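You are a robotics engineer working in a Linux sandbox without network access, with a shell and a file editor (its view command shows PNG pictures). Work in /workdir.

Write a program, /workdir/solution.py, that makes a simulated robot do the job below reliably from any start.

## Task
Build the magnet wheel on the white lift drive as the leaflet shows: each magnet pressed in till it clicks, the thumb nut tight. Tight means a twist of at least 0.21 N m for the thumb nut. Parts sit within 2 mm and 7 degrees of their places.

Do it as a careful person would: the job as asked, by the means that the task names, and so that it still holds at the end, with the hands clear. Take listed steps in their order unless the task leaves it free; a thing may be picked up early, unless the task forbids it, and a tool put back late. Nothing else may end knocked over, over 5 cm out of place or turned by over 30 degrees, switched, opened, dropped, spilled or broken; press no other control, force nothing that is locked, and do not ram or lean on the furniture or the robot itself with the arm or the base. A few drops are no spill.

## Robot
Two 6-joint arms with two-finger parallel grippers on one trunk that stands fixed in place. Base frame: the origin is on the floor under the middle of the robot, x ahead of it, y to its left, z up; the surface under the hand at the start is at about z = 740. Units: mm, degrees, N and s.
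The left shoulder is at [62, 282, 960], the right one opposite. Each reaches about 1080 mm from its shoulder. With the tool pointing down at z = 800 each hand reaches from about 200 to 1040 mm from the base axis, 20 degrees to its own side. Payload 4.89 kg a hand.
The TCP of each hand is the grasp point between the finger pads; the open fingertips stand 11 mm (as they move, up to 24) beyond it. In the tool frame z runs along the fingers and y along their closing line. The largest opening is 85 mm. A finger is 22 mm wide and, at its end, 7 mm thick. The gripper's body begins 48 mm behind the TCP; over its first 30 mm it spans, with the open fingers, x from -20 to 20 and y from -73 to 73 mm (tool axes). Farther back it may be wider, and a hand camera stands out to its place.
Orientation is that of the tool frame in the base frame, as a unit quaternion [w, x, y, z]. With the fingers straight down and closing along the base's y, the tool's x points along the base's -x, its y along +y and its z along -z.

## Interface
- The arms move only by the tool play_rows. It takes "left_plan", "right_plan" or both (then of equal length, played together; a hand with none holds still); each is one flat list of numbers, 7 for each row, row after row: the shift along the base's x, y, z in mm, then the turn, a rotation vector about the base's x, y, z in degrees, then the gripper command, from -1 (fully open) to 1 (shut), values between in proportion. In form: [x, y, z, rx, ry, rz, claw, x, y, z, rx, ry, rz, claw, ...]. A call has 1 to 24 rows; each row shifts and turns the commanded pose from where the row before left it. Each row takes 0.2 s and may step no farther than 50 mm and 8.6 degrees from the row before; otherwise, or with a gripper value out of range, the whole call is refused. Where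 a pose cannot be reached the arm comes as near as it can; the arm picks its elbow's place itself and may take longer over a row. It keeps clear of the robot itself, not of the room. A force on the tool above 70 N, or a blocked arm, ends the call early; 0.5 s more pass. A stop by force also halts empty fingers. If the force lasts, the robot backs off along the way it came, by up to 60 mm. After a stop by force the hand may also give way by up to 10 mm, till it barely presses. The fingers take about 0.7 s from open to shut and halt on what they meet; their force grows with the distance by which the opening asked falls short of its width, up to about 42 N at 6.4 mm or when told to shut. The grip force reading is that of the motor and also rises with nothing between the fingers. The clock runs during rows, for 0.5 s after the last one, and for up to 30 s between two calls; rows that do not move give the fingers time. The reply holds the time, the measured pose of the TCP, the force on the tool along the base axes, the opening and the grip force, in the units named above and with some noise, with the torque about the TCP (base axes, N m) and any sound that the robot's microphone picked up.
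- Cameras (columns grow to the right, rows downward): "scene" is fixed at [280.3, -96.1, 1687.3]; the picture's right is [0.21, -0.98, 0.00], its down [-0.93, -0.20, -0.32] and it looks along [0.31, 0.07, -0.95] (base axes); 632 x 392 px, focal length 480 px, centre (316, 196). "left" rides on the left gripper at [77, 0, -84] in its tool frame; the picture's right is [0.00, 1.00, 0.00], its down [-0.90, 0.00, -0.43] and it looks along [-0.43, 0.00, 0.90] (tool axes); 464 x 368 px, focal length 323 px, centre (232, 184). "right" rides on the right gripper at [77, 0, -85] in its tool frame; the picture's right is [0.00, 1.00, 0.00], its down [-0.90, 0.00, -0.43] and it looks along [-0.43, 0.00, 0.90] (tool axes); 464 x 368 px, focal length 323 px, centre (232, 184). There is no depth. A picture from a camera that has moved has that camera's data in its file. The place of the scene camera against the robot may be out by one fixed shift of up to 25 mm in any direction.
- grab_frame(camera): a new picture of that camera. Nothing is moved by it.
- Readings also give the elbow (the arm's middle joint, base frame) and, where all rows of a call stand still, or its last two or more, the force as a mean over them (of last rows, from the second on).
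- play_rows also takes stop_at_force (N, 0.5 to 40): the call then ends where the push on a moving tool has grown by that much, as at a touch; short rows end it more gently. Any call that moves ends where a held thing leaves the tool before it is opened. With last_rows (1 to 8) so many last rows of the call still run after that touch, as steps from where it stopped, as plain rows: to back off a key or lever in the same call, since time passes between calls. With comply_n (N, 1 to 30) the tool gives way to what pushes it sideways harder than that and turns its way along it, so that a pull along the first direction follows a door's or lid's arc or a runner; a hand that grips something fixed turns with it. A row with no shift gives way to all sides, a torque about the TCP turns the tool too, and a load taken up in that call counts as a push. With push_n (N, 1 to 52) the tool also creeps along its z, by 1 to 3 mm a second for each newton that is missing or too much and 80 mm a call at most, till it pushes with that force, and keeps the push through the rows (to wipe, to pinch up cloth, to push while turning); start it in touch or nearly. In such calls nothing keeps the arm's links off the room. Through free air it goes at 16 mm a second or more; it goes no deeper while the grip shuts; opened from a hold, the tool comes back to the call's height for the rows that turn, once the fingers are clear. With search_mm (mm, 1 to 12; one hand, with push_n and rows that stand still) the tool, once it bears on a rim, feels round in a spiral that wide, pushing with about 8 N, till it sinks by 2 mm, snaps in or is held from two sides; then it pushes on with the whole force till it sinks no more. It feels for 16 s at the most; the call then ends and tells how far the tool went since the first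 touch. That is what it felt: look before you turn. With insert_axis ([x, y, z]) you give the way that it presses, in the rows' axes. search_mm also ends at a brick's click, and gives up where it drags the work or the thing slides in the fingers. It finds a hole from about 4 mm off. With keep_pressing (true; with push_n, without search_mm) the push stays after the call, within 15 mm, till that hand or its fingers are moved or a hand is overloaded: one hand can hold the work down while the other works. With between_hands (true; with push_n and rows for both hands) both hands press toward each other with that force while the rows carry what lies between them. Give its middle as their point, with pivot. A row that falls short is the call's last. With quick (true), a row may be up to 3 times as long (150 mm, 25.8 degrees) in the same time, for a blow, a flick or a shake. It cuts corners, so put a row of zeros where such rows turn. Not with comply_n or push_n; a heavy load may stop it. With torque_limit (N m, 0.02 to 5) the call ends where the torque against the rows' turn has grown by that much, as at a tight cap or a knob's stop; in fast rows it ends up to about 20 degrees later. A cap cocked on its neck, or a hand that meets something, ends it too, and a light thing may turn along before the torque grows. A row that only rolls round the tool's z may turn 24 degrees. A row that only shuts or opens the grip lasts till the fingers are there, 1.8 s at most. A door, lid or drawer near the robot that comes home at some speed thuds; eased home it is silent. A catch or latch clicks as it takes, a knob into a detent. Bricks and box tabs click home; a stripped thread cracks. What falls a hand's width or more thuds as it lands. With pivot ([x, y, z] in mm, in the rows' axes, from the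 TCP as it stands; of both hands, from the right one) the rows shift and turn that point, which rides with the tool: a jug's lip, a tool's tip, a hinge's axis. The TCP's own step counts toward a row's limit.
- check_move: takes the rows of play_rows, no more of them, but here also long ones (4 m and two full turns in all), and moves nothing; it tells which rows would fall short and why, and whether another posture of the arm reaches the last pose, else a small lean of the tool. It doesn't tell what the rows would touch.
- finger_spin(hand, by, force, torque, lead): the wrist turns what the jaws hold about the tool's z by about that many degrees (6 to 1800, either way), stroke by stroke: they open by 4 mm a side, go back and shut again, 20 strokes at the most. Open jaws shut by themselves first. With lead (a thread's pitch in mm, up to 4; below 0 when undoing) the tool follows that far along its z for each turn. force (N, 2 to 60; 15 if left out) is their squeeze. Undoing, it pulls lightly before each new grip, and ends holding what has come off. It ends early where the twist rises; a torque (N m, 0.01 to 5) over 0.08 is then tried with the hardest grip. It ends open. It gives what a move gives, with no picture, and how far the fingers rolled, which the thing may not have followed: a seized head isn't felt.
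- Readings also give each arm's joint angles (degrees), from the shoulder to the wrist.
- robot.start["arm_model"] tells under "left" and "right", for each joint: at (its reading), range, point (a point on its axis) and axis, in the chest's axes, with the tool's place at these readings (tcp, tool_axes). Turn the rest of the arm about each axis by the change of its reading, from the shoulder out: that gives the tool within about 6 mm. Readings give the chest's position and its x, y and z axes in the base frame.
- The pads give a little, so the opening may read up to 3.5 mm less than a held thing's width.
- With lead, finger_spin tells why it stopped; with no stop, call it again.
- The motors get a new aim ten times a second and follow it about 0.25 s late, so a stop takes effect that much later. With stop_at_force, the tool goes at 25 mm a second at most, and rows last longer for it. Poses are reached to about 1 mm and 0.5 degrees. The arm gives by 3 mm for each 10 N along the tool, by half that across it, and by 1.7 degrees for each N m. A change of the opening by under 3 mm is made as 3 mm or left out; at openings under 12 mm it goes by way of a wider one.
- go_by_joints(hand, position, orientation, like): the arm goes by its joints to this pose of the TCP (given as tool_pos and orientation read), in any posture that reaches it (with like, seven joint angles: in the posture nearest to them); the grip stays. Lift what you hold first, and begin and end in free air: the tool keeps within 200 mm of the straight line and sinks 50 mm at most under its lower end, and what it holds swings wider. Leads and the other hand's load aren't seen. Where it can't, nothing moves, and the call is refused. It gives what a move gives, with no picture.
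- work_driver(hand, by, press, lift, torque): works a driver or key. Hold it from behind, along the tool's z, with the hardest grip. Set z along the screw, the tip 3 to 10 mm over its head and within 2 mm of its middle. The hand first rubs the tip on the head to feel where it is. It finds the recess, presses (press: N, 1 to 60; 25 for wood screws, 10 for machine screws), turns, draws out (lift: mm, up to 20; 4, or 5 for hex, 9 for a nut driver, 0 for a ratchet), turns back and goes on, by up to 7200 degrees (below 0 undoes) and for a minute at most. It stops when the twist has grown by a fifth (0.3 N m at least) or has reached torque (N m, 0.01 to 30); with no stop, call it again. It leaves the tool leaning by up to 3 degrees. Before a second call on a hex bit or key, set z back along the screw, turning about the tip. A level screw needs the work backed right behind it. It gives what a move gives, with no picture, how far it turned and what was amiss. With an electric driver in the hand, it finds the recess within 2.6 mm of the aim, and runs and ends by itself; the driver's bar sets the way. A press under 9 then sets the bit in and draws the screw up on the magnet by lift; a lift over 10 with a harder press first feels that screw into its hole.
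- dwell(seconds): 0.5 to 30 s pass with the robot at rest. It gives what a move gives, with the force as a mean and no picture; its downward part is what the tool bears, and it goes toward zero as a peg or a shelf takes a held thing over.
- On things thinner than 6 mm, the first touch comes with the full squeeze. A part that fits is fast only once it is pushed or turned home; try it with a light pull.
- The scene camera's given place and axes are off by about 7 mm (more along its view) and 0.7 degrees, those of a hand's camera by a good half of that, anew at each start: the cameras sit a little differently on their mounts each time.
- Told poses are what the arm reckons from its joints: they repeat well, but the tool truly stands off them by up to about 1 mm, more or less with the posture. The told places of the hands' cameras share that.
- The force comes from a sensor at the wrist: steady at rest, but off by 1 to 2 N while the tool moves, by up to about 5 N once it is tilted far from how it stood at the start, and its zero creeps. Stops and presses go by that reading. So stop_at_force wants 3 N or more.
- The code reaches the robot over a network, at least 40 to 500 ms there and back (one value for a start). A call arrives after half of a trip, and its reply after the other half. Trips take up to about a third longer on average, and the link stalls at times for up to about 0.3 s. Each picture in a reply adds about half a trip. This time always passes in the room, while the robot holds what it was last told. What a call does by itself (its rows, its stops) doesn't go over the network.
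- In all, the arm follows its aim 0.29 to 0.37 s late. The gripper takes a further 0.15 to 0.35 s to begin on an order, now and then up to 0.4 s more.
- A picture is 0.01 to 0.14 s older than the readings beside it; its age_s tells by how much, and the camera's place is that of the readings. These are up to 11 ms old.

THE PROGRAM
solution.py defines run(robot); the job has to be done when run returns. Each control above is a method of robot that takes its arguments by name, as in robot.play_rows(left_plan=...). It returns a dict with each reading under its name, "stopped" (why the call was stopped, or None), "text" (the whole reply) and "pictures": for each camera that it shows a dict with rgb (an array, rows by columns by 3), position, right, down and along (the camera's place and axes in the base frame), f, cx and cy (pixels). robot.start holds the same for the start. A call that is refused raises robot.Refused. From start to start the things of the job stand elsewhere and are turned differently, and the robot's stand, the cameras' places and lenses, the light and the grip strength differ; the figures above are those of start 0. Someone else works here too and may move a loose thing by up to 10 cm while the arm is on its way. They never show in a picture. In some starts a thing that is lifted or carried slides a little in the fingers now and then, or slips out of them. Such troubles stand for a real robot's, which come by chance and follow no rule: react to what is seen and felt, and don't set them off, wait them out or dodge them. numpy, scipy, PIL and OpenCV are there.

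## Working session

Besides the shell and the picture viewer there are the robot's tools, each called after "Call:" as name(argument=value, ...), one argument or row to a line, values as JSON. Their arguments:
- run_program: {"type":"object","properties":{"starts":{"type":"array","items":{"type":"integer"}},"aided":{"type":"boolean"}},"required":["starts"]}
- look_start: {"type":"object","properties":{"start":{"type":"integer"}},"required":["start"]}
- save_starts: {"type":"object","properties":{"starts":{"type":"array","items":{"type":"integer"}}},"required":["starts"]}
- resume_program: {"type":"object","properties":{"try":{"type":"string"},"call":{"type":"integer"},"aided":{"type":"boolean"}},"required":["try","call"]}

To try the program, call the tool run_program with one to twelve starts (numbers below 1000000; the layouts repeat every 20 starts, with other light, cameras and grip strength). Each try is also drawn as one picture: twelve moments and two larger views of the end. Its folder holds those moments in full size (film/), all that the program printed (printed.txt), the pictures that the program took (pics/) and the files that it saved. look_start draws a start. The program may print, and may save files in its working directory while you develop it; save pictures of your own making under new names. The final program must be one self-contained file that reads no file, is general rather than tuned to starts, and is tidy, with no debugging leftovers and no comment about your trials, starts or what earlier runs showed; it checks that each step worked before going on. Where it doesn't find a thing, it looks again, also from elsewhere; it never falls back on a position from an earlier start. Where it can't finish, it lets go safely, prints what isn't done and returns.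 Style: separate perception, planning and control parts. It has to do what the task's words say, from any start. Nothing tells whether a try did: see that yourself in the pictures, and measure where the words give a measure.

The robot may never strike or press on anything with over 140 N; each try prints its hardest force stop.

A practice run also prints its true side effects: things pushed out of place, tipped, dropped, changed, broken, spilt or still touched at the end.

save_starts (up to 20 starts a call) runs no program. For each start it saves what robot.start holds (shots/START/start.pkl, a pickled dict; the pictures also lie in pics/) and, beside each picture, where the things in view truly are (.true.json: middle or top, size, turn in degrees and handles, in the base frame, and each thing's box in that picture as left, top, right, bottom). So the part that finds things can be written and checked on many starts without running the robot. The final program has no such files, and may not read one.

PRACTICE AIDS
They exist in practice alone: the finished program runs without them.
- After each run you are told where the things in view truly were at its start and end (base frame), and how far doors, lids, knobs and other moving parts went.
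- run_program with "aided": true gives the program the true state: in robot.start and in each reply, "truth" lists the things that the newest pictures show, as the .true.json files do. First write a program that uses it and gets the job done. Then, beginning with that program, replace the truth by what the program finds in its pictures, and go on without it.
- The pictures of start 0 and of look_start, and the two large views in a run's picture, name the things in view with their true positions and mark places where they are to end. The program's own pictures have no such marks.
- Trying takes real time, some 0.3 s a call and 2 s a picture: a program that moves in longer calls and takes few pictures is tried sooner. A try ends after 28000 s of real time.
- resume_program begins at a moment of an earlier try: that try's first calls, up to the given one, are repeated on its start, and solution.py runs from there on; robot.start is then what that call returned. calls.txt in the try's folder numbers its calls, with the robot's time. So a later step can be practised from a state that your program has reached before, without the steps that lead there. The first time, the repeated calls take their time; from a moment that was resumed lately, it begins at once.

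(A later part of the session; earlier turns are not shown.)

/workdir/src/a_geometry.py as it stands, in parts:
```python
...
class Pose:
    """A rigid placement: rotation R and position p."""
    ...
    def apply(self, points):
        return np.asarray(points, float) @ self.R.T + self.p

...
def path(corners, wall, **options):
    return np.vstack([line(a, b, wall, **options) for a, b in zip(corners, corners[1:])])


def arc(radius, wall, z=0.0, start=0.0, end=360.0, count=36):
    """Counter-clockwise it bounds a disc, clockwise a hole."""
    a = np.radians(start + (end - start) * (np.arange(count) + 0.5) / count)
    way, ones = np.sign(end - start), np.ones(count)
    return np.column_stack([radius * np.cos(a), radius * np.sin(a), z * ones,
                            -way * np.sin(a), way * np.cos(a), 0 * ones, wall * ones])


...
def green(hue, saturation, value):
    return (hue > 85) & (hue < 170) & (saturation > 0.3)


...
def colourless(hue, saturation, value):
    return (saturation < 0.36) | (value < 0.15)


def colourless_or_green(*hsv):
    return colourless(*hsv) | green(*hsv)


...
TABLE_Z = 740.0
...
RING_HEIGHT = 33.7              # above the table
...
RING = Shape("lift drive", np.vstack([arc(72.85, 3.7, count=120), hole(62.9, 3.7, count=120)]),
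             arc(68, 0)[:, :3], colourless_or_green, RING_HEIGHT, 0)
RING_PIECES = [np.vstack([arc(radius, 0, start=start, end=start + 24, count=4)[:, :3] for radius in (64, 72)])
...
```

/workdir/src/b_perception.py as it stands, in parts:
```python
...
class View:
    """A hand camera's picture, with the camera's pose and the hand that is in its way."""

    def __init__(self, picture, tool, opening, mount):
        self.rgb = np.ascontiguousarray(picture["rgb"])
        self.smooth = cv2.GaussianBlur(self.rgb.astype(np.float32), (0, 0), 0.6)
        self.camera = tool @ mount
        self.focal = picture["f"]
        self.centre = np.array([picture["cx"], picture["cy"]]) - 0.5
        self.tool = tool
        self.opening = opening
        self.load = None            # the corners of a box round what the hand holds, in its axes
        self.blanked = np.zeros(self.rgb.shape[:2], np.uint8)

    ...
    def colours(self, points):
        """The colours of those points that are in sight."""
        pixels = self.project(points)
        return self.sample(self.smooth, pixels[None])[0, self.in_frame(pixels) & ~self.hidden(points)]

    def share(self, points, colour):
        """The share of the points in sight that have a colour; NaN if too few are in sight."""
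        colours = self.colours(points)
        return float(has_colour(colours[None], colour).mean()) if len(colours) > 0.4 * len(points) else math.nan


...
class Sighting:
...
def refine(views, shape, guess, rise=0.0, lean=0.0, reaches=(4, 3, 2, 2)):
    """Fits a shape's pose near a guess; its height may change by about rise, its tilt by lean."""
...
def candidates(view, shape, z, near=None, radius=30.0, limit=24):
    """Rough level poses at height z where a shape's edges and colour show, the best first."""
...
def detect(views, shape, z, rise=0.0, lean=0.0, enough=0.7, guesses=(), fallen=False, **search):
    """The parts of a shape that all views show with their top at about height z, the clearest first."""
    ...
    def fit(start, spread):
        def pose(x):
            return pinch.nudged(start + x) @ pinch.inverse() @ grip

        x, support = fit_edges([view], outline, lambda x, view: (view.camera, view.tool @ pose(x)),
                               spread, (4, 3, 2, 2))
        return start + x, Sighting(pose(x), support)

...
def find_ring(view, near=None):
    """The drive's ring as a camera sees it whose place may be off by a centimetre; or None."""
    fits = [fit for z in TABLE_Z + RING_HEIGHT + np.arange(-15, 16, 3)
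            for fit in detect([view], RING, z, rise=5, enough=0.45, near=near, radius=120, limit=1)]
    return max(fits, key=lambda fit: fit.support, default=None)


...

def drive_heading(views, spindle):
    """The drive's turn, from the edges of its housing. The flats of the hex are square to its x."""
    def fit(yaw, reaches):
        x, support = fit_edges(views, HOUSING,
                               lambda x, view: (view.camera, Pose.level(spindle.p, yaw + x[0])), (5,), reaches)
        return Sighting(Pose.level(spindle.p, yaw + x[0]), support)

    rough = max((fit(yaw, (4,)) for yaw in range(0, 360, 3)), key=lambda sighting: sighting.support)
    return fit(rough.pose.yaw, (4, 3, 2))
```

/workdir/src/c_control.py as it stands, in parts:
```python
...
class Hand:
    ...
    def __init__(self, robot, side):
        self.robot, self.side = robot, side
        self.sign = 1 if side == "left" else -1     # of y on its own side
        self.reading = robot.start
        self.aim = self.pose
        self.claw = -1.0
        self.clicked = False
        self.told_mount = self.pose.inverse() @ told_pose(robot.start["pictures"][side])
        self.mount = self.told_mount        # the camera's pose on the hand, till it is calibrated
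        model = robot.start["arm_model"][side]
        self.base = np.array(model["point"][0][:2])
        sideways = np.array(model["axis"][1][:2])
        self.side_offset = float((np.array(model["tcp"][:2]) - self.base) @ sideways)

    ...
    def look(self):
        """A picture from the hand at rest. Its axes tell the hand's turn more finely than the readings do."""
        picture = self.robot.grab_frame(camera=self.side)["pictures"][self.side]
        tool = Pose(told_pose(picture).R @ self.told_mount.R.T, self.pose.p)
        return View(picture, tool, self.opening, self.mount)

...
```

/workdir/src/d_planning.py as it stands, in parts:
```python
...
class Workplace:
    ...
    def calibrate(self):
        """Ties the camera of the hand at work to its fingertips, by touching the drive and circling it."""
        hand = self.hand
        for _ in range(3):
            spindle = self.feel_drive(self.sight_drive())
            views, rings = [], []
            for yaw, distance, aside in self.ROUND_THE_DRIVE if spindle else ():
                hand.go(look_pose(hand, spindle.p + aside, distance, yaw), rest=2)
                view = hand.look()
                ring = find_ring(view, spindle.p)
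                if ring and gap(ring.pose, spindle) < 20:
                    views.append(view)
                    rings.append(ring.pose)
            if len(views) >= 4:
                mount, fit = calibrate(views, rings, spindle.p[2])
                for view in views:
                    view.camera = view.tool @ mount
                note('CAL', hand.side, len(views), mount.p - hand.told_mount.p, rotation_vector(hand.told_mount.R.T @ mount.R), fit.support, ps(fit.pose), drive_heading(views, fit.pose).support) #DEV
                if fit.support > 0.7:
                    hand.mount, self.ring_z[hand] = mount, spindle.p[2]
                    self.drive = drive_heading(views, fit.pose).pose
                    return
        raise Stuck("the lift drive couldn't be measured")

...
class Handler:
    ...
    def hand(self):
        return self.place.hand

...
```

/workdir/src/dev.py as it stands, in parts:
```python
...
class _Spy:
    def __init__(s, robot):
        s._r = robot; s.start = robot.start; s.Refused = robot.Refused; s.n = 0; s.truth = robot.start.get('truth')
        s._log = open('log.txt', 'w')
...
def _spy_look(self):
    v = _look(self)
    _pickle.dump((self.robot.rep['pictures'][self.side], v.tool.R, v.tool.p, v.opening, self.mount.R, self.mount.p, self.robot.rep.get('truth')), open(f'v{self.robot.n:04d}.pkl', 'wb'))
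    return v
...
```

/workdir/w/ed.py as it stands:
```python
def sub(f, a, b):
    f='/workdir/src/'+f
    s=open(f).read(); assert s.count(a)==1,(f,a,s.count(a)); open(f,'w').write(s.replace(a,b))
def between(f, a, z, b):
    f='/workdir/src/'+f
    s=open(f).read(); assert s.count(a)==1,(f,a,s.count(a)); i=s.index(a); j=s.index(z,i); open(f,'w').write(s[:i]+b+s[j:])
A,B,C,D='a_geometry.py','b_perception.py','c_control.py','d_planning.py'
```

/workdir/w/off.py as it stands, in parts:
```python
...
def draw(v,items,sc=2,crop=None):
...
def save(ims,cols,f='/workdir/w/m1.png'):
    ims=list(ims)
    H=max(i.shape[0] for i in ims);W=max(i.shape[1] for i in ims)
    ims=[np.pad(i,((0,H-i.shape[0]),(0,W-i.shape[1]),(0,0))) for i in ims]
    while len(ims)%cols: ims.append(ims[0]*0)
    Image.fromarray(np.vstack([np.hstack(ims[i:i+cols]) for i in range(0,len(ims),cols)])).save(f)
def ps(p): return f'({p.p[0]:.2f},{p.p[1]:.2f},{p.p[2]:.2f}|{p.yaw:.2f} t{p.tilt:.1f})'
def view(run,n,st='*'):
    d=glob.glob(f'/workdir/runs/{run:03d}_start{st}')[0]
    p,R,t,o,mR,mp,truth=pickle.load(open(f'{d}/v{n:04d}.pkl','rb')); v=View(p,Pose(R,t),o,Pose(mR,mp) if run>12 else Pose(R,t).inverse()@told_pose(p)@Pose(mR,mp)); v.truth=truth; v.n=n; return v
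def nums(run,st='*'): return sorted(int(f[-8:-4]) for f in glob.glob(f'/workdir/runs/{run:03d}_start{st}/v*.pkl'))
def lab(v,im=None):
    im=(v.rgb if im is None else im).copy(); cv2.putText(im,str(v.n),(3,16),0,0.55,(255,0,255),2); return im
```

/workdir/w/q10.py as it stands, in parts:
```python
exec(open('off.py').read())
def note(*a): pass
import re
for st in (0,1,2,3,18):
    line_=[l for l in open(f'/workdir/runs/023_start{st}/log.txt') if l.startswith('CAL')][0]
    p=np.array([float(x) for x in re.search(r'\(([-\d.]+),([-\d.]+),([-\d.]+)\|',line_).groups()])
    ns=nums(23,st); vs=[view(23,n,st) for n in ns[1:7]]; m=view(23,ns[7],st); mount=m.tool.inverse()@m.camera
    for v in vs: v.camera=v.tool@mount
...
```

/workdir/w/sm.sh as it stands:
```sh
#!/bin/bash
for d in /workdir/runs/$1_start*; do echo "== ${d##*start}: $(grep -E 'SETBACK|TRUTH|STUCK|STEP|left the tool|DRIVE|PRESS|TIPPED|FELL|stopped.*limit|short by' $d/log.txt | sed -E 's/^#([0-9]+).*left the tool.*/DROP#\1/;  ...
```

```bash
cd /workdir; cut -c1-200 runs/025_start4/log.txt | grep -v "grab" | head -50; grep -h CAL runs/02[45]_start*/log.txt | awk '{print $2,$3,$(NF-3),$NF}' | tr '\n' ';'
```

```text
#1 3.0 play l n11  [574.3, -0.0, 953.7] y-0.0 t0.0 F[-0.1, 0.0, 0.2] M[0.02, -0.03, -0.01] w85.2 g0.0 
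#3 6.5 play l n5  [474.6, 0.2, 953.9] y-0.0 t0.1 F[0.0, 0.4, 0.8] M[-0.05, -0.01, 0.0] w85.2 g0.0 
#5 10.3 play l n6  [603.9, 70.5, 849.2] y-0.1 t0.1 F[-0.3, 0.0, 0.4] M[0.0, -0.06, 0.01] w0.0 g19.1 
#6 13.2 play l n10 {'stop_at_force': 4} [603.9, 70.5, 803.0] y-0.0 t0.1 F[-0.5, 0.3, 1.2] M[-0.05, -0.09, 0.02] w0.0 g19.4 
#7 15.6 play l n19 {'stop_at_force': 4} [603.7, 70.2, 797.8] y-0.0 t0.1 F[-0.4, -0.6, 1.6] M[0.07, -0.09, 0.0] w0.0 g19.7 stopped in row 8 (left hand): TOUCH
#8 16.9 play l n2  [603.7, 70.4, 849.4] y-0.0 t0.1 F[-0.3, 0.5, 0.4] M[-0.06, -0.05, -0.02] w0.0 g19.1 
#9 18.6 play l n4  [632.0, 115.8, 875.1] y-0.1 t0.4 F[-0.9, -0.2, 0.4] M[0.02, -0.16, -0.01] w85.2 g0.0 
#11 25.1 play l n15  [639.4, 81.7, 829.9] y99.9 t0.2 F[-0.6, 0.3, 0.7] M[-0.03, -0.1, 0.0] w85.2 g0.1 
#13 30.9 play l n9  [638.0, 66.2, 866.0] y49.8 t0.1 F[-0.7, 0.2, 0.4] M[-0.04, -0.12, 0.0] w85.2 g0.1 
#15 35.7 play l n9  [657.9, 45.8, 820.3] y0.1 t0.4 F[-0.7, -0.1, 0.9] M[0.04, -0.1, 0.0] w85.2 g0.1 
#17 43.5 play l n15  [639.6, 58.7, 829.7] y-99.7 t0.2 F[0.0, -0.4, 0.3] M[0.08, -0.02, -0.01] w85.2 g0.0 
#19 50.2 play l n9  [592.7, 80.9, 883.5] y-50.1 t0.3 F[-0.4, -0.2, 0.2] M[0.04, -0.07, -0.01] w85.2 g0.0 
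#21 54.9 play l n9  [574.8, -0.4, 953.8] y0.1 t0.2 F[-0.7, 0.2, 0.9] M[-0.03, -0.11, -0.02] w85.2 g0.0 
#23 58.7 play l n5  [613.1, 71.3, 850.1] y-0.0 t0.2 F[-0.7, -0.3, 0.6] M[0.06, -0.12, 0.0] w0.0 g18.9 
#24 61.6 play l n10 {'stop_at_force': 4} [612.7, 71.0, 801.6] y-0.0 t0.3 F[0.1, 0.3, 0.6] M[-0.03, 0.01, 0.01] w0.0 g19.0 
#25 63.8 play l n18 {'stop_at_force': 4} [612.7, 70.9, 797.9] y-0.0 t0.3 F[-0.5, -0.2, 1.9] M[0.04, -0.11, 0.01] w0.0 g19.4 stopped in row 7 (left hand): TOUCH
#26 65.1 play l n2  [612.4, 71.3, 849.3] y-0.0 t0.2 F[-0.5, 0.2, -0.3] M[-0.01, -0.09, 0.01] w0.0 g19.5 
#27 66.8 play l n4  [640.4, 117.0, 874.7] y-0.0 t0.3 F[-0.5, -0.1, 0.4] M[0.0, -0.09, 0.01] w84.9 g0.0 
#29 73.0 play l n15  [647.9, 82.8, 829.6] y100.0 t0.3 F[-0.8, 0.1, 0.8] M[-0.01, -0.12, 0.0] w84.9 g0.0 
#31 79.4 play l n9  [647.1, 67.2, 865.7] y50.1 t0.3 F[-0.5, 0.1, 0.1] M[-0.02, -0.07, 0.01] w84.9 g0.1 
#33 84.6 play l n9  [666.9, 46.4, 821.3] y-0.2 t0.1 F[-0.9, 0.2, -0.1] M[-0.02, -0.14, 0.0] w84.9 g0.1 
#35 92.4 play l n15  [648.7, 59.5, 830.2] y-99.8 t0.3 F[-0.2, -0.5, 0.5] M[0.07, -0.07, 0.0] w84.9 g0.0 
#37 98.8 play l n9  [601.3, 81.6, 883.9] y-50.1 t0.3 F[0.0, -0.2, 0.7] M[0.05, -0.02, -0.01] w84.9 g0.1 
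CAL left 4 [-1.13 -4.32  4.87] [-0.26  0.88 -0.31] 0.19263803680981595 (664.12,74.46,778.10|-0.00 t0.0) 0.24696356275303644
#39 104.0 play l n9  [573.9, 0.2, 953.5] y-0.0 t0.1 F[0.4, 0.6, -0.4] M[-0.08, 0.04, 0.0] w84.9 g0.0 
#41 107.8 play l n5  [474.6, 0.1, 954.5] y-0.1 t0.1 F[0.0, 0.2, 0.8] M[-0.02, 0.0, 0.01] w84.9 g0.1 
#43 111.9 play l n6  [603.5, 71.3, 849.3] y-0.1 t0.1 F[-0.6, 0.6, 1.1] M[-0.07, -0.12, 0.01] w0.0 g18.9 
#44 114.8 play l n10 {'stop_at_force': 4} [603.3, 71.0, 803.2] y-0.1 t0.1 F[-0.2, -0.3, 1.3] M[0.05, -0.05, 0.02] w0.0 g19.0 
#45 117.4 play l n19 {'stop_at_force': 4} [603.5, 70.8, 797.7] y-0.1 t0.1 F[-0.3, -0.1, 1.2] M[0.05, -0.09, 0.0] w0.0 g19.1 stopped in row 9 (left hand): TOUCH
#46 118.7 play l n2  [603.1, 71.0, 850.1] y-0.1 t0.1 F[-0.4, 0.2, 0.4] M[-0.02, -0.05, 0.01] w0.0 g18.9 
#47 120.4 play l n4  [632.1, 115.6, 874.8] y-0.1 t0.2 F[-0.4, -0.3, 0.2] M[0.04, -0.08, 0.01] w85.2 g0.0 
#49 126.9 play l n15  [639.7, 81.3, 829.2] y100.1 t0.4 F[-0.7, 0.0, 1.0] M[0.0, -0.12, 0.02] w85.2 g0.1 
#51 133.4 play l n9  [637.8, 66.2, 865.9] y49.9 t0.1 F[-0.7, 0.0, 0.0] M[0.01, -0.11, -0.01] w85.2 g0.2 
#53 138.6 play l n9  [657.9, 45.1, 820.0] y0.2 t0.3 F[-0.5, 0.2, 0.7] M[-0.03, -0.06, 0.02] w85.2 g0.0 
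#55 145.8 play l n15  [639.5, 58.3, 829.7] y-100.0 t0.1 F[-0.3, -0.5, 0.1] M[0.08, -0.05, 0.02] w85.2 g0.0 
#57 152.4 play l n9  [592.7, 80.5, 883.2] y-50.3 t0.3 F[-0.1, 0.3, 0.3] M[-0.02, -0.04, 0.0] w85.2 g0.0 
STUCK the lift drive couldn't be measured
left 6 0.9512987012987013 0.7369439071566731;right 6 0.9323432343234324 0.8670634920634921;left 6 0.948936170212766 0.8221153846153846;right 6 0.9163879598662207 0.9056603773584906;left 6 0.9651539708265803 0.7561475409836066;right 6 0.9357798165137615 0.8722466960352423;left 6 0.934264585045193 0.7305122494432071;right 6 0.9053941908713693 0.831081081081081;left 6 0.9328914664457332 0.8912579957356077;right 6 0.9445407279029463 0.639269406392694;left 6 0.915016501650165 0.9273127753303965;right 6 0.9321608040201005 0.8449438202247191;left 6 0.9549918166939444 0.7611650485436893;right 6 0.9507793273174734 0.734251968503937;left 6 0.9637262984336357 0.732739420935412;right 6 0.9048800661703887 0.8412698412698413;left 4 0.19263803680981595 0.24696356275303644;left 6 0.9192751235584844 0.9157427937915743;right 6 0.9402859545836838 0.8359550561797753;left 6 0.934199837530463 0.8405797101449275;right 6 0.948318293683347 0.8411016949152542;left 6 0.956882255389718 0.6293103448275862;right 6 0.9486740804106074 0.800453514739229;
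```

```bash
cd /workdir/w; cat > r3.py <<'E'
exec(open('/workdir/w/off.py').read())
ims=[]
for n in (2,4,22,10,12,16):
    v=view(25,n,4)
    fits = [(round(z),ps(fit.pose),round(fit.support,2)) for z in TABLE_Z + RING_HEIGHT + np.arange(-15, 16, 3) for fit in detect([v], RING, z, rise=5, enough=0.2, near=None, radius=120, limit=1)]
    print(n,fits)
    f=find_ring(v)
    ims.append(lab(v,draw(v,[(RING.outline,f.pose)] if f else [],sc=1)))
save(ims,3)
E
python3 r3.py; grep -h -m1 CAL /workdir/runs/*_start4/log.txt;  grep -h -m1 CAL /workdir/runs/*_start24/log.txt
```

```text
2 [(762, '(676.33,70.22,763.49|-0.00 t0.0)', 0.31), (765, '(674.45,69.14,764.22|-0.00 t0.0)', 0.37), (768, '(666.24,65.87,767.31|-0.00 t0.0)', 0.34), (771, '(663.36,64.20,769.08|-0.00 t0.0)', 0.36), (774, '(662.61,64.11,769.60|-0.00 t0.0)', 0.36)]
4 [(774, '(659.37,63.81,770.49|-0.00 t0.0)', 0.41), (780, '(642.41,71.26,786.72|-0.00 t0.0)', 0.54), (783, '(641.55,70.71,787.78|-0.00 t0.0)', 0.64)]
22 [(762, '(675.41,69.51,763.93|-0.00 t0.0)', 0.38), (765, '(675.08,69.30,764.08|-0.00 t0.0)', 0.36), (774, '(661.81,63.76,770.32|-0.00 t0.0)', 0.33), (783, '(650.34,71.45,787.88|-0.00 t0.0)', 0.47)]
10 [(777, '(668.03,83.64,779.50|-0.00 t0.0)', 0.2), (780, '(657.55,75.44,781.35|-0.00 t0.0)', 0.24), (783, '(661.98,85.99,784.15|-0.00 t0.0)', 0.3), (786, '(661.97,86.04,784.28|-0.00 t0.0)', 0.29), (789, '(649.49,79.87,787.12|-0.00 t0.0)', 0.36)]
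12 [(771, '(668.79,69.94,769.04|-0.00 t0.0)', 0.25), (783, '(652.53,75.48,782.40|-0.00 t0.0)', 0.23), (786, '(661.46,79.25,785.83|-0.00 t0.0)', 0.3), (789, '(658.70,69.15,788.79|-0.00 t0.0)', 0.47)]
16 [(759, '(677.27,74.38,757.90|-0.00 t0.0)', 0.4), (777, '(658.48,79.68,778.43|-0.00 t0.0)', 0.33), (780, '(666.37,77.60,779.00|-0.00 t0.0)', 0.36), (786, '(656.30,73.39,787.50|-0.00 t0.0)', 0.59), (789, '(656.30,73.39,787.50|-0.00 t0.0)', 0.59)]
CAL left [ 5.64 -2.74 -4.33] [-0.34  0.01 -0.35] 0.9652509652509652 (663.47,74.94,774.00|-100.95 t0.0) 0.7667560321715817
CAL left 4 [-1.13 -4.32  4.87] [-0.26  0.88 -0.31] 0.19263803680981595 (664.12,74.46,778.10|-0.00 t0.0) 0.24696356275303644
CAL left 6 [2.16 0.55 2.02] [ 0.14  0.15 -0.13] 0.9510204081632653 (663.76,75.28,773.60|-0.00 t0.0) 0.7622080679405521
```

View /workdir/w/m1.png

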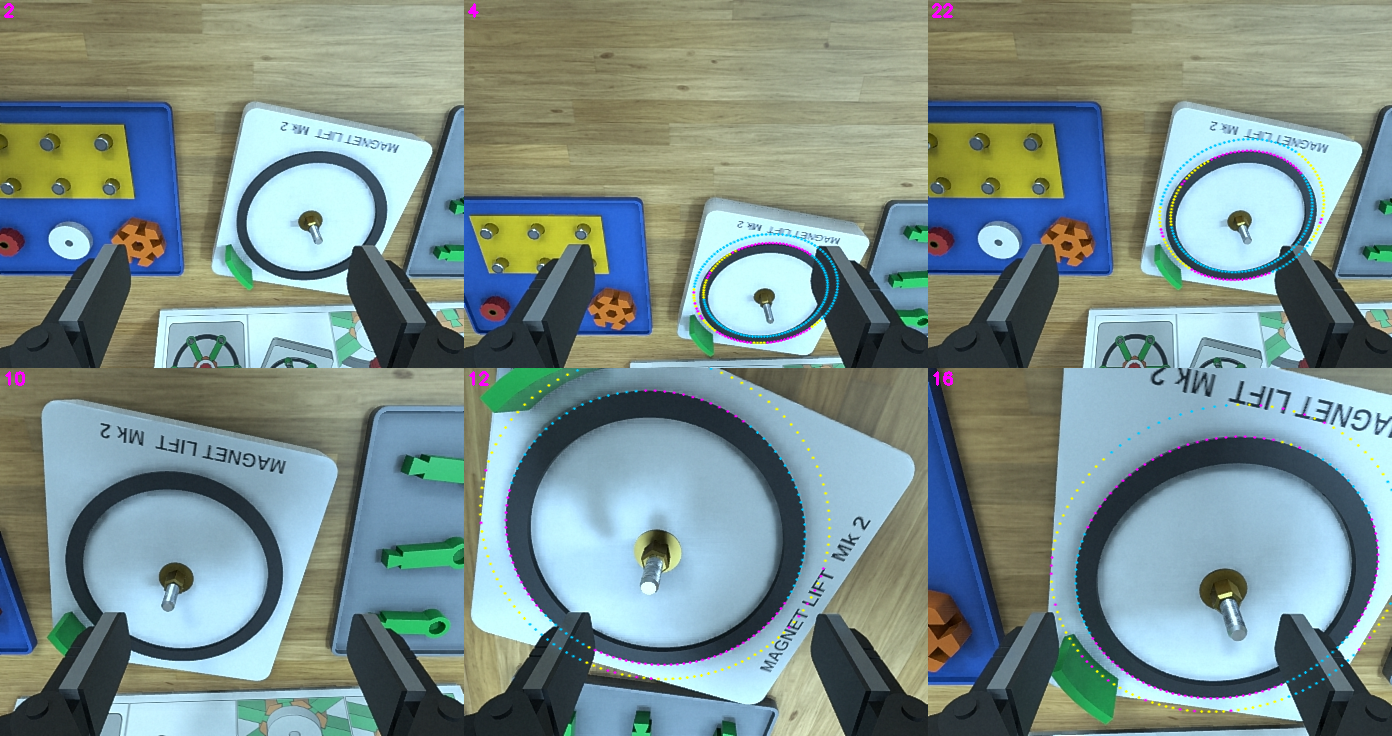

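```bash
cd /workdir/w; cat > r4.py <<'E'
exec(open('/workdir/w/off.py').read())
import re,os
def hsv(c): return cv2.cvtColor((c/255).astype(np.float32)[None],cv2.COLOR_RGB2HSV)[0]
seen=set()
for d in sorted(glob.glob('/workdir/runs/0[12][0-9]_start*'),reverse=True):
    run=int(os.path.basename(d)[:3]); st=int(d.split('start')[1])
    if run<14 or st in seen or not os.path.exists(d+'/log.txt'): continue
    seen.add(st); out=f'{run} {st:2d}'
    L=open(d+'/log.txt').read().split('\n')
    for side in ('left','right'):
        ns=[int(l.split()[0][1:]) for l in L if l.endswith('grab '+side)]
        if not ns: continue
        v=view(run,ns[0],st)
        fits=[refine([v],RING,g,5) for z in 773.7+np.arange(-15,16,6) for g in candidates(v,replace(RING,colour=lambda h,s,v:v<.5),z,limit=1)]
        f=max(fits,key=lambda f:f.support)
        c=v.colours(f.pose.apply(RING.face)); h=np.median(hsv(c),axis=0)
        w=np.median(v.colours(f.pose.apply(arc(45,0,z=-3.7)[:,:3])),axis=0)
        out+=f' | {f.support:.2f} ring s{h[1]:.2f} v{h[2]:.2f} share {v.share(f.pose.apply(RING.face),colourless):.2f} white {w.round().astype(int)}'
    print(out)
E
python3 r4.py
```

```text
25  9 | 1.00 ring s0.03 v0.25 share 1.00 white [237 236 229] | 1.00 ring s0.16 v0.24 share 1.00 white [246 225 210]
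25  7 | 0.99 ring s0.03 v0.24 share 1.00 white [230 234 225] | 1.00 ring s0.03 v0.23 share 1.00 white [233 235 227]
25  5 | 0.99 ring s0.05 v0.22 share 1.00 white [216 214 204] | 1.00 ring s0.06 v0.21 share 1.00 white [221 218 209]
25  4 | 1.00 ring s0.37 v0.32 share 0.22 white [204 255 255]
25  2 | 1.00 ring s0.15 v0.23 share 1.00 white [215 227 228] | 1.00 ring s0.11 v0.26 share 1.00 white [243 254 254]
25  0 | 0.99 ring s0.08 v0.29 share 1.00 white [242 252 251] | 1.00 ring s0.03 v0.23 share 1.00 white [215 219 215]
24  3 | 0.95 ring s0.06 v0.26 share 1.00 white [237 240 244] | 1.00 ring s0.13 v0.25 share 1.00 white [224 233 243]
24 18 | 1.00 ring s0.04 v0.24 share 1.00 white [216 219 217] | 1.00 ring s0.06 v0.23 share 1.00 white [220 226 226]
24  1 | 0.98 ring s0.10 v0.21 share 1.00 white [214 212 196] | 1.00 ring s0.10 v0.23 share 1.00 white [242 236 220]
22 13 | 0.98 ring s0.19 v0.24 share 1.00 white [248 238 212] | 1.00 ring s0.06 v0.30 share 1.00 white [255 255 255]
18 30 | 1.00 ring s0.11 v0.29 share 1.00 white [228 235 238] | 1.00 ring s0.10 v0.23 share 1.00 white [211 213 216]
18 29 | 1.00 ring s0.06 v0.29 share 1.00 white [251 254 254] | 0.96 ring s0.03 v0.25 share 1.00 white [251 254 252]
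18 28 | 1.00 ring s0.08 v0.22 share 1.00 white [219 222 226] | 1.00 ring s0.13 v0.23 share 1.00 white [213 224 231]
18 27 | 1.00 ring s0.05 v0.22 share 1.00 white [225 217 210] | 1.00 ring s0.03 v0.24 share 1.00 white [243 241 237]
18 26 | 1.00 ring s0.04 v0.26 share 1.00 white [251 254 245] | 0.99 ring s0.09 v0.27 share 1.00 white [255 255 249]
18 25 | 1.00 ring s0.03 v0.22 share 1.00 white [203 202 194] | 1.00 ring s0.06 v0.22 share 1.00 white [217 217 207]
18 24 | 1.00 ring s0.10 v0.25 share 1.00 white [216 226 223] | 0.99 ring s0.17 v0.27 share 1.00 white [228 243 252]
18 23 | 1.00 ring s0.06 v0.16 share 1.00 white [166 164 153] | 1.00 ring s0.10 v0.20 share 1.00 white [208 201 188]
16 22 | 1.00 ring s0.04 v0.22 share 1.00 white [234 235 228] | 0.99 ring s0.02 v0.17 share 1.00 white [188 188 183]
16 21 | 1.00 ring s0.03 v0.21 share 1.00 white [222 221 214] | 1.00 ring s0.06 v0.22 share 1.00 white [215 204 202]
16 20 | 0.99 ring s0.03 v0.25 share 1.00 white [234 229 225] | 0.99 ring s0.09 v0.21 share 1.00 white [233 226 216]
16 19 | 1.00 ring s0.10 v0.28 share 1.00 white [255 255 254] | 1.00 ring s0.05 v0.20 share 1.00 white [214 214 203]
16 17 | 1.00 ring s0.03 v0.20 share 1.00 white [196 196 188] | 0.97 ring s0.03 v0.20 share 1.00 white [213 213 205]
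16 16 | 1.00 ring s0.04 v0.23 share 1.00 white [229 221 218] | 1.00 ring s0.03 v0.23 share 1.00 white [243 238 235]
16 15 | 0.99 ring s0.11 v0.22 share 1.00 white [214 202 191] | 0.99 ring s0.04 v0.22 share 1.00 white [218 217 208]
15  8 | 1.00 ring s0.06 v0.21 share 1.00 white [225 220 211] | 1.00 ring s0.03 v0.30 share 1.00 white [255 255 255]
15 14 | 0.97 ring s0.04 v0.23 share 1.00 white [227 233 228] | 1.00 ring s0.02 v0.19 share 1.00 white [203 204 201]
15 12 | 0.99 ring s0.10 v0.26 share 1.00 white [205 215 216] | 0.98 ring s0.07 v0.21 share 1.00 white [196 203 203]
14  6 | 1.00 ring s0.07 v0.22 share 1.00 white [214 223 222] | 1.00 ring s0.10 v0.26 share 1.00 white [238 252 253]
14 11 | 1.00 ring s0.02 v0.28 share 1.00 white [254 254 251] | 1.00 ring s0.02 v0.25 share 1.00 white [250 251 248]
14 10 | 1.00 ring s0.02 v0.24 share 1.00 white [225 224 217] | 1.00 ring s0.02 v0.17 share 1.00 white [180 180 176]
```

```bash
cd /workdir/w; cat > r5.py <<'E'
exec(open('/workdir/w/off.py').read())
import re,os
from multiprocessing import Pool
def tint(c): c=np.asarray(c,float); return np.log(c[[0,2]]/c[1])
jobs=[];seen=set()
for d in sorted(glob.glob('/workdir/runs/0[12][0-9]_start*'),reverse=True):
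    run=int(os.path.basename(d)[:3]); st=int(d.split('start')[1])
    if run<14 or st in seen or not os.path.exists(d+'/log.txt'): continue
    seen.add(st)
    L=open(d+'/log.txt').read().split('\n')
    for side in ('left','right'):
        ns=[int(l.split()[0][1:]) for l in L if l.endswith('grab '+side)]
        if ns: jobs.append((run,st,side,ns[:7]))
def job(a):
    run,st,side,ns=a; R=[];W=[];Wv=[]
    for n in ns:
        v=view(run,n,st)
        fits=[refine([v],RING,g,5) for z in 773.7+np.arange(-15,16,5) for g in candidates(v,replace(RING,colour=lambda h,s,v:v<.45),z,limit=1)]
        if not fits: continue
        f=max(fits,key=lambda f:f.support)
        if f.support<.7: continue
        R.append(np.median(v.colours(f.pose.apply(RING.face)),axis=0))
        w=np.median(v.colours(f.pose.apply(arc(45,0,z=-3.7)[:,:3])),axis=0); Wv.append(w)
    v=view(run,ns[0],st); F=np.median(np.vstack([v.rgb[330:360,20:60].reshape(-1,3),v.rgb[330:360,404:444].reshape(-1,3)]),axis=0)
    w=min(Wv,key=max); 
    return run,st,side,np.median([tint(r) for r in R],axis=0),np.std([tint(r) for r in R],axis=0),tint(w),w.max(),tint(F),np.max(R)/255
with Pool(4) as p: out=p.map(job,jobs)
for o in sorted(out,key=lambda o:-abs(o[3][0]-o[3][1]+.06))[:12]: print(o[:3],'ring',o[3],o[4],'plate',o[5],round(o[6]),'finger',o[7],round(o[8],2))
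R=np.array([o[3] for o in out]);W=np.array([o[5] for o in out]);F=np.array([o[7] for o in out])
print('ring',R.mean(0),R.std(0),'plate',W.mean(0),W.std(0),'finger',F.mean(0),F.std(0), 'maxv',max(o[8] for o in out),'plate max',max(o[6] for o in out))
print('r-w',(R-W).mean(0),(R-W).std(0),'f-w',(F-W).mean(0),(F-W).std(0))
E
nproc; python3 r5.py
```

```text
2
(25, 4, 'left') ring [-0.28  0.17] [0.01 0.  ] plate [-0.22  0.11] 210 finger [-0.18  0.04] 0.32
(22, 13, 'left') ring [ 0.05 -0.16] [0.01 0.02] plate [ 0.07 -0.17] 185 finger [ 0.17 -0.27] 0.26
(25, 9, 'right') ring [ 0.11 -0.07] [0.02 0.01] plate [ 0.1  -0.07] 225 finger [ 0.25 -0.22] 0.28
(16, 15, 'left') ring [ 0.08 -0.07] [0.01 0.03] plate [ 0.07 -0.09] 160 finger [ 0.22 -0.19] 0.22
(18, 23, 'right') ring [ 0.05 -0.07] [0.01 0.02] plate [ 0.03 -0.06] 194 finger [ 0.15 -0.21] 0.23
(24, 1, 'left') ring [ 0.02 -0.1 ] [0.01 0.  ] plate [ 0.02 -0.11] 188 finger [ 0.09 -0.17] 0.21
(24, 1, 'right') ring [ 0.03 -0.08] [0.01 0.01] plate [ 0.03 -0.08] 197 finger [ 0.14 -0.22] 0.27
(16, 19, 'left') ring [ 0.03 -0.07] [0.01 0.01] plate [ 0.04 -0.09] 209 finger [ 0.15 -0.18] 0.28
(18, 23, 'left') ring [ 0.03 -0.07] [0.01 0.01] plate [ 0.03 -0.09] 158 finger [ 0.15 -0.22] 0.19
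(18, 26, 'right') ring [ 0.02 -0.07] [0.01 0.01] plate [ 0.01 -0.06] 254 finger [ 0.14 -0.17] 0.35
(16, 20, 'right') ring [ 0.04 -0.04] [0.01 0.01] plate [ 0.04 -0.05] 197 finger [ 0.19 -0.16] 0.27
(15, 8, 'left') ring [ 0.02 -0.05] [0.01 0.01] plate [ 0.03 -0.07] 172 finger [ 0.15 -0.18] 0.22
ring [-0.01 -0.01] [0.05 0.05] plate [-0.   -0.04] [0.04 0.04] finger [ 0.1  -0.15] [0.06 0.05] maxv 0.34977084 plate max 254.40974
r-w [-0.01  0.02] [0.01 0.02] f-w [ 0.1  -0.12] [0.03 0.03]
```

```bash
cd /workdir; python3 - <<'E'
exec(open('/workdir/w/ed.py').read())
sub(A,'''def colourless_or_green(*hsv):
    return colourless(*hsv) | green(*hsv)
''','''def dark_or_green(hue, saturation, value):
    return (value < 0.5) | green(hue, saturation, value)
''')
sub(A,"colourless_or_green, RING_HEIGHT","dark_or_green, RING_HEIGHT")
sub(B,'''    def __init__(self, picture, tool, opening, mount):
        self.rgb = np.ascontiguousarray(picture["rgb"])
        self.smooth = cv2.GaussianBlur(self.rgb.astype(np.float32), (0, 0), 0.6)
''','''    def __init__(self, picture, tool, opening, mount, gains):
        self.rgb = np.minimum(picture["rgb"] * gains, 255).astype(np.float32)
        self.smooth = cv2.GaussianBlur(self.rgb, (0, 0), 0.6)
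''')
sub(B,'''def drive_heading(views, spindle):''','''def white_balance(views, spindle):
    """The gains that take a camera's colour cast away, from the neutral black of the bare ring."""
    black = np.median(np.vstack([view.colours(spindle.apply(RING.face)) for view in views]), axis=0)
    return black.mean() / black


def drive_heading(views, spindle):''')
sub(C,'''        model = robot.start["arm_model"][side]
''','''        self.gains = np.ones(3)             # and its white balance
        model = robot.start["arm_model"][side]
''')
sub(C,"return View(picture, tool, self.opening, self.mount)","return View(picture, tool, self.opening, self.mount, self.gains)")
sub(D,'''                    hand.mount, self.ring_z[hand] = mount, spindle.p[2]
''','''                    hand.mount, hand.gains = mount, white_balance(views, fit.pose)
                    self.ring_z[hand] = spindle.p[2]
''')
sub('dev.py',"self.robot.rep.get('truth')), open","self.robot.rep.get('truth'), self.gains), open")
s=open('/workdir/w/off.py').read()
s=s.replace("p,R,t,o,mR,mp,truth=pickle.load(open(f'{d}/v{n:04d}.pkl','rb'))","p,R,t,o,mR,mp,truth,gains=(*pickle.load(open(f'{d}/v{n:04d}.pkl','rb')),np.ones(3))[:8]").replace("@Pose(mR,mp)); v.truth","@Pose(mR,mp),gains); v.rgb=np.ascontiguousarray(v.rgb.astype(np.uint8)); v.truth")
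s+='''
def note(*a): pass
def logl(run,st): return open(f'/workdir/runs/{run:03d}_start{st}/log.txt').read().split('\\n')
def grabs(L): return [int(l.split()[0][1:]) for l in L if ' grab ' in l]
'''
open('/workdir/w/off.py','w').write(s)
E
bash w/sm.sh 025 | sed 's/wheel arm slipped out of the fingers; //g; s/FELL wheel arm/F/g; s/fingers find no room beside the wheel arm/NOROOM/g' | cut -c1-1100
```

```text
== 0: [arm(0)] F 5/9; TRUTH [([522.0, 116.0, 746.0], 24.0, 0)]; wheel arm isn't where it was; TRUTH [([522.0, 116.0, 746.0], 24.0, 0)]; [arm(1)] F 7/11; TRUTH [([522.0, 116.0, 746.0], 24.0, 0), ([536.0, 85.0, 780.0], 92.0, 11)]; [arm(2)] F 10/15; TRUTH [([521.0, 116.0, 746.0], 25.0, 0), ([627.0, 154.0, 756.0], 146.0, 95)]; FORCE#312; NOROOM; TRUTH [([521.0, 116.0, 746.0], 25.0, 0), ([627.0, 154.0, 756.0], 146.0, 95)]; FORCE#383; NOROOM; TRUTH [([521.0, 116.0, 746.0], 25.0, 0), ([627.0, 154.0, 756.0], 146.0, 95)]; NOROOM; TRUTH [([521.0, 116.0, 746.0], 25.0, 0), ([627.0, 154.0, 756.0], 146.0, 95)]; NOROOM; TRUTH [([521.0, 116.0, 746.0], 25.0, 0), ([627.0, 154.0, 756.0], 146.0, 95)]; NOROOM; TRUTH [([521.0, 116.0, 746.0], 25.0, 0), ([627.0, 154.0, 756.0], 146.0, 95)]; STUCK too many setbacks; 
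== 2: [arm(0)] F 12/17; TRUTH [([686.0, 51.0, 749.0], -102.0, 90)]; tip; tip; tip; [arm(1)] F 8/13; TRUTH [([643.0, 21.0, 778.0], 10.0, 7)]; [arm(2)] F 10/15; TRUTH [([673.0, 140.0, 750.0], -13.0, 180)]; [arm(3)] F 5/10; TRUTH [([583.0, 75.0, 751.0], 98.0, 9), ([673.0, 140.0, 750.0], -13.0, 180)]; [arm(4)] F 4/9; TRUTH [([673.0, 140.0, 750.0], -13.0, 180)]; [arm(5)] tip; tip; F 5/10; TRUTH [([421.0, 74.0, 746.0], -84.0, 0)]; [magnet(0)] STUCK enough; 
== 4: STUCK the lift drive couldn't be measured; 
== 5: [arm(0)] F 11/16; TRUTH [([587.0, 140.0, 754.0], 45.0, 91)]; wheel arm isn't where it was; TRUTH [([587.0, 140.0, 754.0], 45.0, 91)]; tip; [arm(1)] F 13/17; TRUTH [([612.0, 41.0, 776.0], -43.0, 0)]; [arm(2)] F 5/10; TRUTH [([587.0, 114.0, 746.0], 17.0, 180)]; [arm(3)] F 15/20; TRUTH [([587.0, 113.0, 746.0], 15.0, 180), ([603.0, 139.0, 746.0], -4.0, 0)]; DROP#384; wheel arm can't be set upright; TRUTH [([587.0, 113.0, 746.0], 13.0, 180), ([590.0, 139.0, 750.0], 0.0, 38)]; [arm(4)] NOROOM; TRUTH [([587.0, 113.0, 746.0], 13.0, 180), ([590.0, 139.0, 750.0], 0.0, 38)]; NOROOM; TRUTH [([587.0, 113.0, 746.0], 13.0, 180), ([590.0, 139.0, 750.0], 0.0, 38)]; NOROOM; TRUTH [([587.0, 113.0, 746.0], 13.0, 180), ([590.0, 139.0, 750.0], 0.0, 38)]; NOROOM; TRUTH [([587.0, 113.0, 746.0], 13.0, 180), ([590.0, 139.0, 750.0], 0.0, 38)]; NOROOM; TRUTH [([587.0, 113.0, 746.0], 13.0, 180), ([590.0, 139.0, 750.0], 0.0, 38)]; NOROOM; TRUTH [([587.0, 113.0, 746.0], 13.0, 180), ([590.0, 139.0, 750.0], 0.0, 38)]; STUCK too many setbacks; 
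== 7: [arm(0)] F 11/16; TRUTH [([607.0, 136.0, 752.0], 62.0, 168)]; [arm(1)] F 9/14; TRUTH [([563.0, 134.0, 752.0], -86.0, 11), ([610.0, 134.0, 752.0], 62.0, 169)]; [arm(2)] F 3/8; TRUTH [([610.0, 134.0, 752.0], 62.0, 169)]; tip; tip; [arm(3)] F 11/16; TRUTH [([584.0, 111.0, 749.0], -10.0, 90)]; wheel arm isn't where it was; TRUTH [([584.0, 111.0, 749.0], -10.0, 90)]; [arm(4)] F 7/12; TRUTH [([585.0, 110.0, 749.0], -12.0, 90), ([586.0, 123.0, 759.0], 122.0, 28)]; [arm(5)] wheel arm isn't where it was; TRUTH [([584.0, 109.0, 749.0], -10.0, 90)]; tip; tip; tip; F 5/10; TRUTH [([429.0, 14.0, 746.0], -17.0, 0)]; [magnet(0)] STUCK enough; 
== 9: [arm(0)] F 10/15; TRUTH [([620.0, 124.0, 765.0], 106.0, 75)]; [arm(1)] DROP#152; F 8/13; TRUTH [([620.0, 124.0, 765.0], 106.0, 75)]; [arm(2)] F 3/8; TRUTH [([620.0, 124.0, 765.0], 107.0, 75), ([636.0, 176.0, 753.0], 108.0, 5)]; [arm(3)] F 12/17; TRUTH [([621.0, 124.0, 765.0], 107.0, 75), ([569.0, 225.0, 750.0], 30.0, 180)]; [arm(4)] tip; tip; F 7/12; TRUTH [([621.0, 124.0, 765.0], 107.0, 75), ([451.0, -51.0, 746.0], -42.0, 0)]; [arm(5)] STUCK no wheel arm is to be found; 
```

```bash
cd /workdir; awk '/^#29[0-9] /{p=1} p' runs/025_start0/log.txt | grep -v " grab " | sed -E "s/ M\[[^]]*\]//; s/\{'stop_at_force': ([0-9]+)\}/S\1/; s/stopped in row ([0-9]+) \(left hand\)/@\1/; s/wheel arm//" | cut -c1-190 | head -62
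```

```text
#290 774.5 play l n1  [515.0, 112.0, 794.3] y25.1 t0.2 F[0.1, 0.0, 0.5] w19.2 g0.1 
#291 775.4 play l n1  [514.8, 112.4, 824.6] y25.1 t0.2 F[0.1, -0.6, -0.2] w19.2 g0.1 
#292 777.1 play l n5  [523.5, 116.5, 806.6] y25.1 t0.3 F[0.4, -0.5, 1.3] w23.3 g0.0 
  found  [('(540.22,124.24,751.40|25.15 t0.0)', 0.97)] for (540.14,124.15,751.40|25.01 t0.0)
#294 780.5 play l n7 S6 [523.5, 116.5, 793.2] y25.1 t0.3 F[0.6, -0.2, 0.9] w23.3 g0.2 @6: TOUCH
#295 781.4 play l n1  [523.4, 116.2, 794.4] y25.1 t0.3 F[0.6, -0.1, 0.7] w23.3 g0.1 
#296 782.3 play l n1  [522.8, 116.3, 824.4] y25.1 t0.3 F[0.1, -0.6, 0.5] w23.3 g0.0 
#297 786.0 play l n15  [521.2, 115.2, 800.5] y115.2 t0.2 F[0.3, -0.6, 1.0] w72.5 g0.1 
  found  [('(540.05,124.11,751.40|25.11 t0.0)', 0.72)] for (540.22,124.24,751.40|25.15 t0.0)
#299 790.1 play l n7 S6 [521.2, 115.4, 784.9] y115.2 t0.2 F[1.8, 0.2, 2.7] w72.5 g0.6 @7: TOUCH
#300 791.0 play l n1  [521.2, 115.3, 785.8] y115.2 t0.2 F[0.1, 0.1, 0.7] w72.5 g0.1 
#301 791.9 play l n1  [521.6, 115.3, 815.6] y115.2 t0.1 F[0.2, -0.1, -0.1] w72.5 g0.0 
#302 795.6 play l n15  [540.6, 125.4, 806.1] y25.4 t0.1 F[0.3, -0.1, 0.9] w29.5 g0.1 
  found  [('(540.04,124.52,751.40|25.01 t0.0)', 0.97)] for (540.05,124.11,751.40|25.11 t0.0)
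#304 799.2 play l n7 S6 [540.7, 125.2, 793.0] y25.4 t0.1 F[0.5, 0.5, 1.6] w29.5 g0.1 @6: TOUCH
#305 800.1 play l n1  [540.6, 125.3, 793.7] y25.4 t0.1 F[-0.2, 0.1, 0.8] w29.5 g0.1 
#306 801.0 play l n1  [540.9, 125.0, 823.9] y25.4 t0.2 F[0.6, -0.2, -0.1] w29.5 g0.1 
#307 804.6 play l n15  [517.8, 120.6, 800.2] y114.9 t0.0 F[0.4, -0.3, 1.2] w72.7 g0.1 
  found  [('(540.21,124.02,751.40|25.12 t0.0)', 0.79)] for (540.04,124.52,751.40|25.01 t0.0)
#309 808.7 play l n7 S6 [517.7, 120.7, 784.6] y114.9 t0.2 F[0.7, -0.5, 2.2] w72.7 g0.3 @7: TOUCH
#310 809.6 play l n1  [517.9, 120.6, 785.3] y114.9 t0.0 F[0.4, -0.5, 1.1] w72.7 g0.1 
#311 810.5 play l n1  [517.7, 120.7, 815.0] y114.9 t0.0 F[0.2, -0.1, 0.4] w72.7 g0.0 
#312 814.1 play l n15  [505.0, 106.9, 813.5] y25.0 t0.2 F[0.5, -0.2, 0.8] w22.3 g0.0 stops so far: 1, the hardest at 70 N | @15: the force on the tool passed its limit at 70 N (the readings 
  found  [('(539.66,124.29,751.40|25.12 t0.0)', 0.96)] for (540.21,124.02,751.40|25.12 t0.0)
#314 817.0 play l n9 S6 [504.9, 106.8, 813.5] y25.1 t0.2 F[0.8, -0.5, 1.5] w22.8 g0.0 stops so far: 1, the hardest at 70 N | @3: TOUCH
#315 817.9 play l n1  [505.2, 106.7, 814.5] y25.1 t0.2 F[0.8, -0.9, 0.6] w22.3 g0.0 stops so far: 1, the hardest at 70 N
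#316 818.8 play l n1  [504.9, 106.8, 844.9] y25.1 t0.1 F[0.8, -0.2, 0.2] w22.3 g0.1 stops so far: 1, the hardest at 70 N
#317 822.5 play l n15  [523.3, 108.9, 800.3] y114.7 t0.2 F[0.4, -0.4, 1.2] w72.7 g0.1 stops so far: 1, the hardest at 70 N
  found  [('(540.13,123.99,751.40|25.09 t0.0)', 0.67)] for (539.66,124.29,751.40|25.12 t0.0)
#319 826.5 play l n7 S6 [524.9, 109.2, 784.4] y114.7 t0.4 F[1.1, 0.7, 2.1] w72.7 g0.0 stops so far: 1, the hardest at 70 N | @7: TOUCH
#320 827.4 play l n1  [524.2, 109.2, 785.7] y114.7 t0.2 F[0.3, 0.2, 0.4] w72.7 g0.1 stops so far: 1, the hardest at 70 N
#321 828.2 play l n1  [524.3, 109.1, 815.9] y114.7 t0.2 F[0.5, 0.1, 0.0] w72.7 g0.0 stops so far: 1, the hardest at 70 N
SETBACK the fingers find no room beside the 
#322 832.7 play l n19  [507.2, 19.0, 947.3] y0.1 t0.5 F[0.5, -0.2, -0.1] w84.7 g0.1 stops so far: 1, the hardest at 70 N
#324 836.5 play l n7  [560.6, 25.8, 871.6] y-40.0 t0.3 F[0.1, -0.4, 1.0] w84.7 g0.1 stops so far: 1, the hardest at 70 N
#326 839.7 play l n12  [562.6, 12.4, 871.4] y39.9 t0.1 F[-0.1, 0.1, 0.4] w84.7 g0.1 stops so far: 1, the hardest at 70 N
#328 842.3 play l n9  [550.1, 46.6, 890.2] y-14.7 t0.2 F[0.4, -0.5, 0.8] w84.7 g0.0 stops so far: 1, the hardest at 70 N
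#330 844.4 play l n6  [553.2, -8.9, 888.7] y14.8 t0.1 F[0.2, 0.2, 0.1] w84.7 g0.1 stops so far: 1, the hardest at 70 N
  survey  False (502.22,73.32,781.49|48.03 t23.1) 0.47
TRUTH [([521.0, 116.0, 746.0], 25.0, 0), ([627.0, 154.0, 756.0], 146.0, 95)]
STEP fit_arm (2,)
#332 876.3 play l n5  [492.1, 71.3, 864.1] y0.2 t0.3 F[0.5, -0.8, 0.9] w84.7 g0.0 stops so far: 1, the hardest at 70 N
#334 878.9 play l n9  [493.9, 79.8, 864.5] y-49.9 t0.0 F[0.2, -0.6, 1.1] w84.7 g0.1 stops so far: 1, the hardest at 70 N
#336 882.7 play l n15  [496.1, 64.4, 863.7] y50.1 t0.1 F[0.3, 0.1, 1.0] w84.7 g0.1 stops so far: 1, the hardest at 70 N
  ID []
#338 889.9 play l n10  [582.1, 281.4, 918.7] y-14.8 t0.3 F[0.3, -0.7, 0.4] w84.7 g0.0 stops so far: 1, the hardest at 70 N
#340 891.9 play l n6  [583.1, 196.7, 919.0] y15.1 t0.3 F[0.6, 0.0, 0.5] w84.7 g0.0 stops so far: 1, the hardest at 70 N
  survey  True (540.25,124.71,752.25|25.26 t0.4) 1.0
  survey  True (602.45,290.91,755.75|-96.12 t1.0) 0.99
  survey  True (544.25,290.80,755.73|-85.98 t2.8) 0.99
  survey  False (626.48,154.99,763.08|145.41 t11.1) 0.85
  survey  False (618.12,160.68,762.54|-34.71 t5.3) 0.7
  survey  False (540.53,330.31,758.08|-88.42 t44.2) 0.6
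  survey  False (601.20,297.16,760.69|86.25 t11.9) 0.55
  survey  False (605.32,326.81,756.55|-97.91 t20.1) 0.51
  survey  False (543.07,295.90,759.09|95.47 t30.4) 0.48
#342 907.7 play l n7  [512.3, 115.3, 837.5] y-0.2 t0.3 F[0.6, 0.1, 1.0] w84.7 g0.1 stops so far: 1, the hardest at 70 N
#344 910.7 play l n11  [516.1, 123.4, 837.1] y-50.2 t0.0 F[0.4, 0.0, 1.3] w84.7 g0.0 stops so far: 1, the hardest at 70 N
#346 914.9 play l n17  [518.7, 108.3, 837.7] y49.9 t0.2 F[0.4, -0.1, 1.0] w84.7 g0.1 stops so far: 1, the hardest at 70 N
  ID [(True, '(539.99,124.32,751.34|25.04 t0.4)', 0.95)]
  mark  1.0
  mark  1.0
```

```bash
cd /workdir/w; cat > r6.py <<'E'
exec(open('/workdir/w/off.py').read())
L=logl(25,0); g=[n for n in grabs(L) if n>285][:8]; print(g)
L9=logl(25,9); i=[k for k,l in enumerate(L9) if l.startswith('TRUTH')][0]; g9=grabs(L9[:i])[-2:]; print(g9); print('\n'.join(l for l in L9[i-8:i+25] if not l.startswith('#')))
save([lab(view(25,n,0)) for n in g[:4]]+[lab(view(25,n,9)) for n in g9],3)
E
python3 r6.py
```

```text
[288, 293, 298, 303, 308, 313, 318, 323]
[79, 81]
  survey wheel arm False (625.46,93.78,786.87|-52.42 t23.8) 0.45
  survey wheel arm False (632.66,79.89,795.66|125.40 t6.6) 0.46
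  survey wheel arm False (613.16,91.90,804.29|-52.71 t9.1) 0.49
  survey wheel arm False (651.26,70.65,779.88|-55.22 t30.4) 0.47
  survey wheel arm False (638.50,99.60,766.33|135.40 t27.4) 0.5
  survey wheel arm False (629.77,106.65,769.93|-44.66 t16.5) 0.46
TRUTH [([620.0, 124.0, 765.0], 106.0, 75)]
STEP fit_arm (0,)
  ID []
  ID []
  ID []
```

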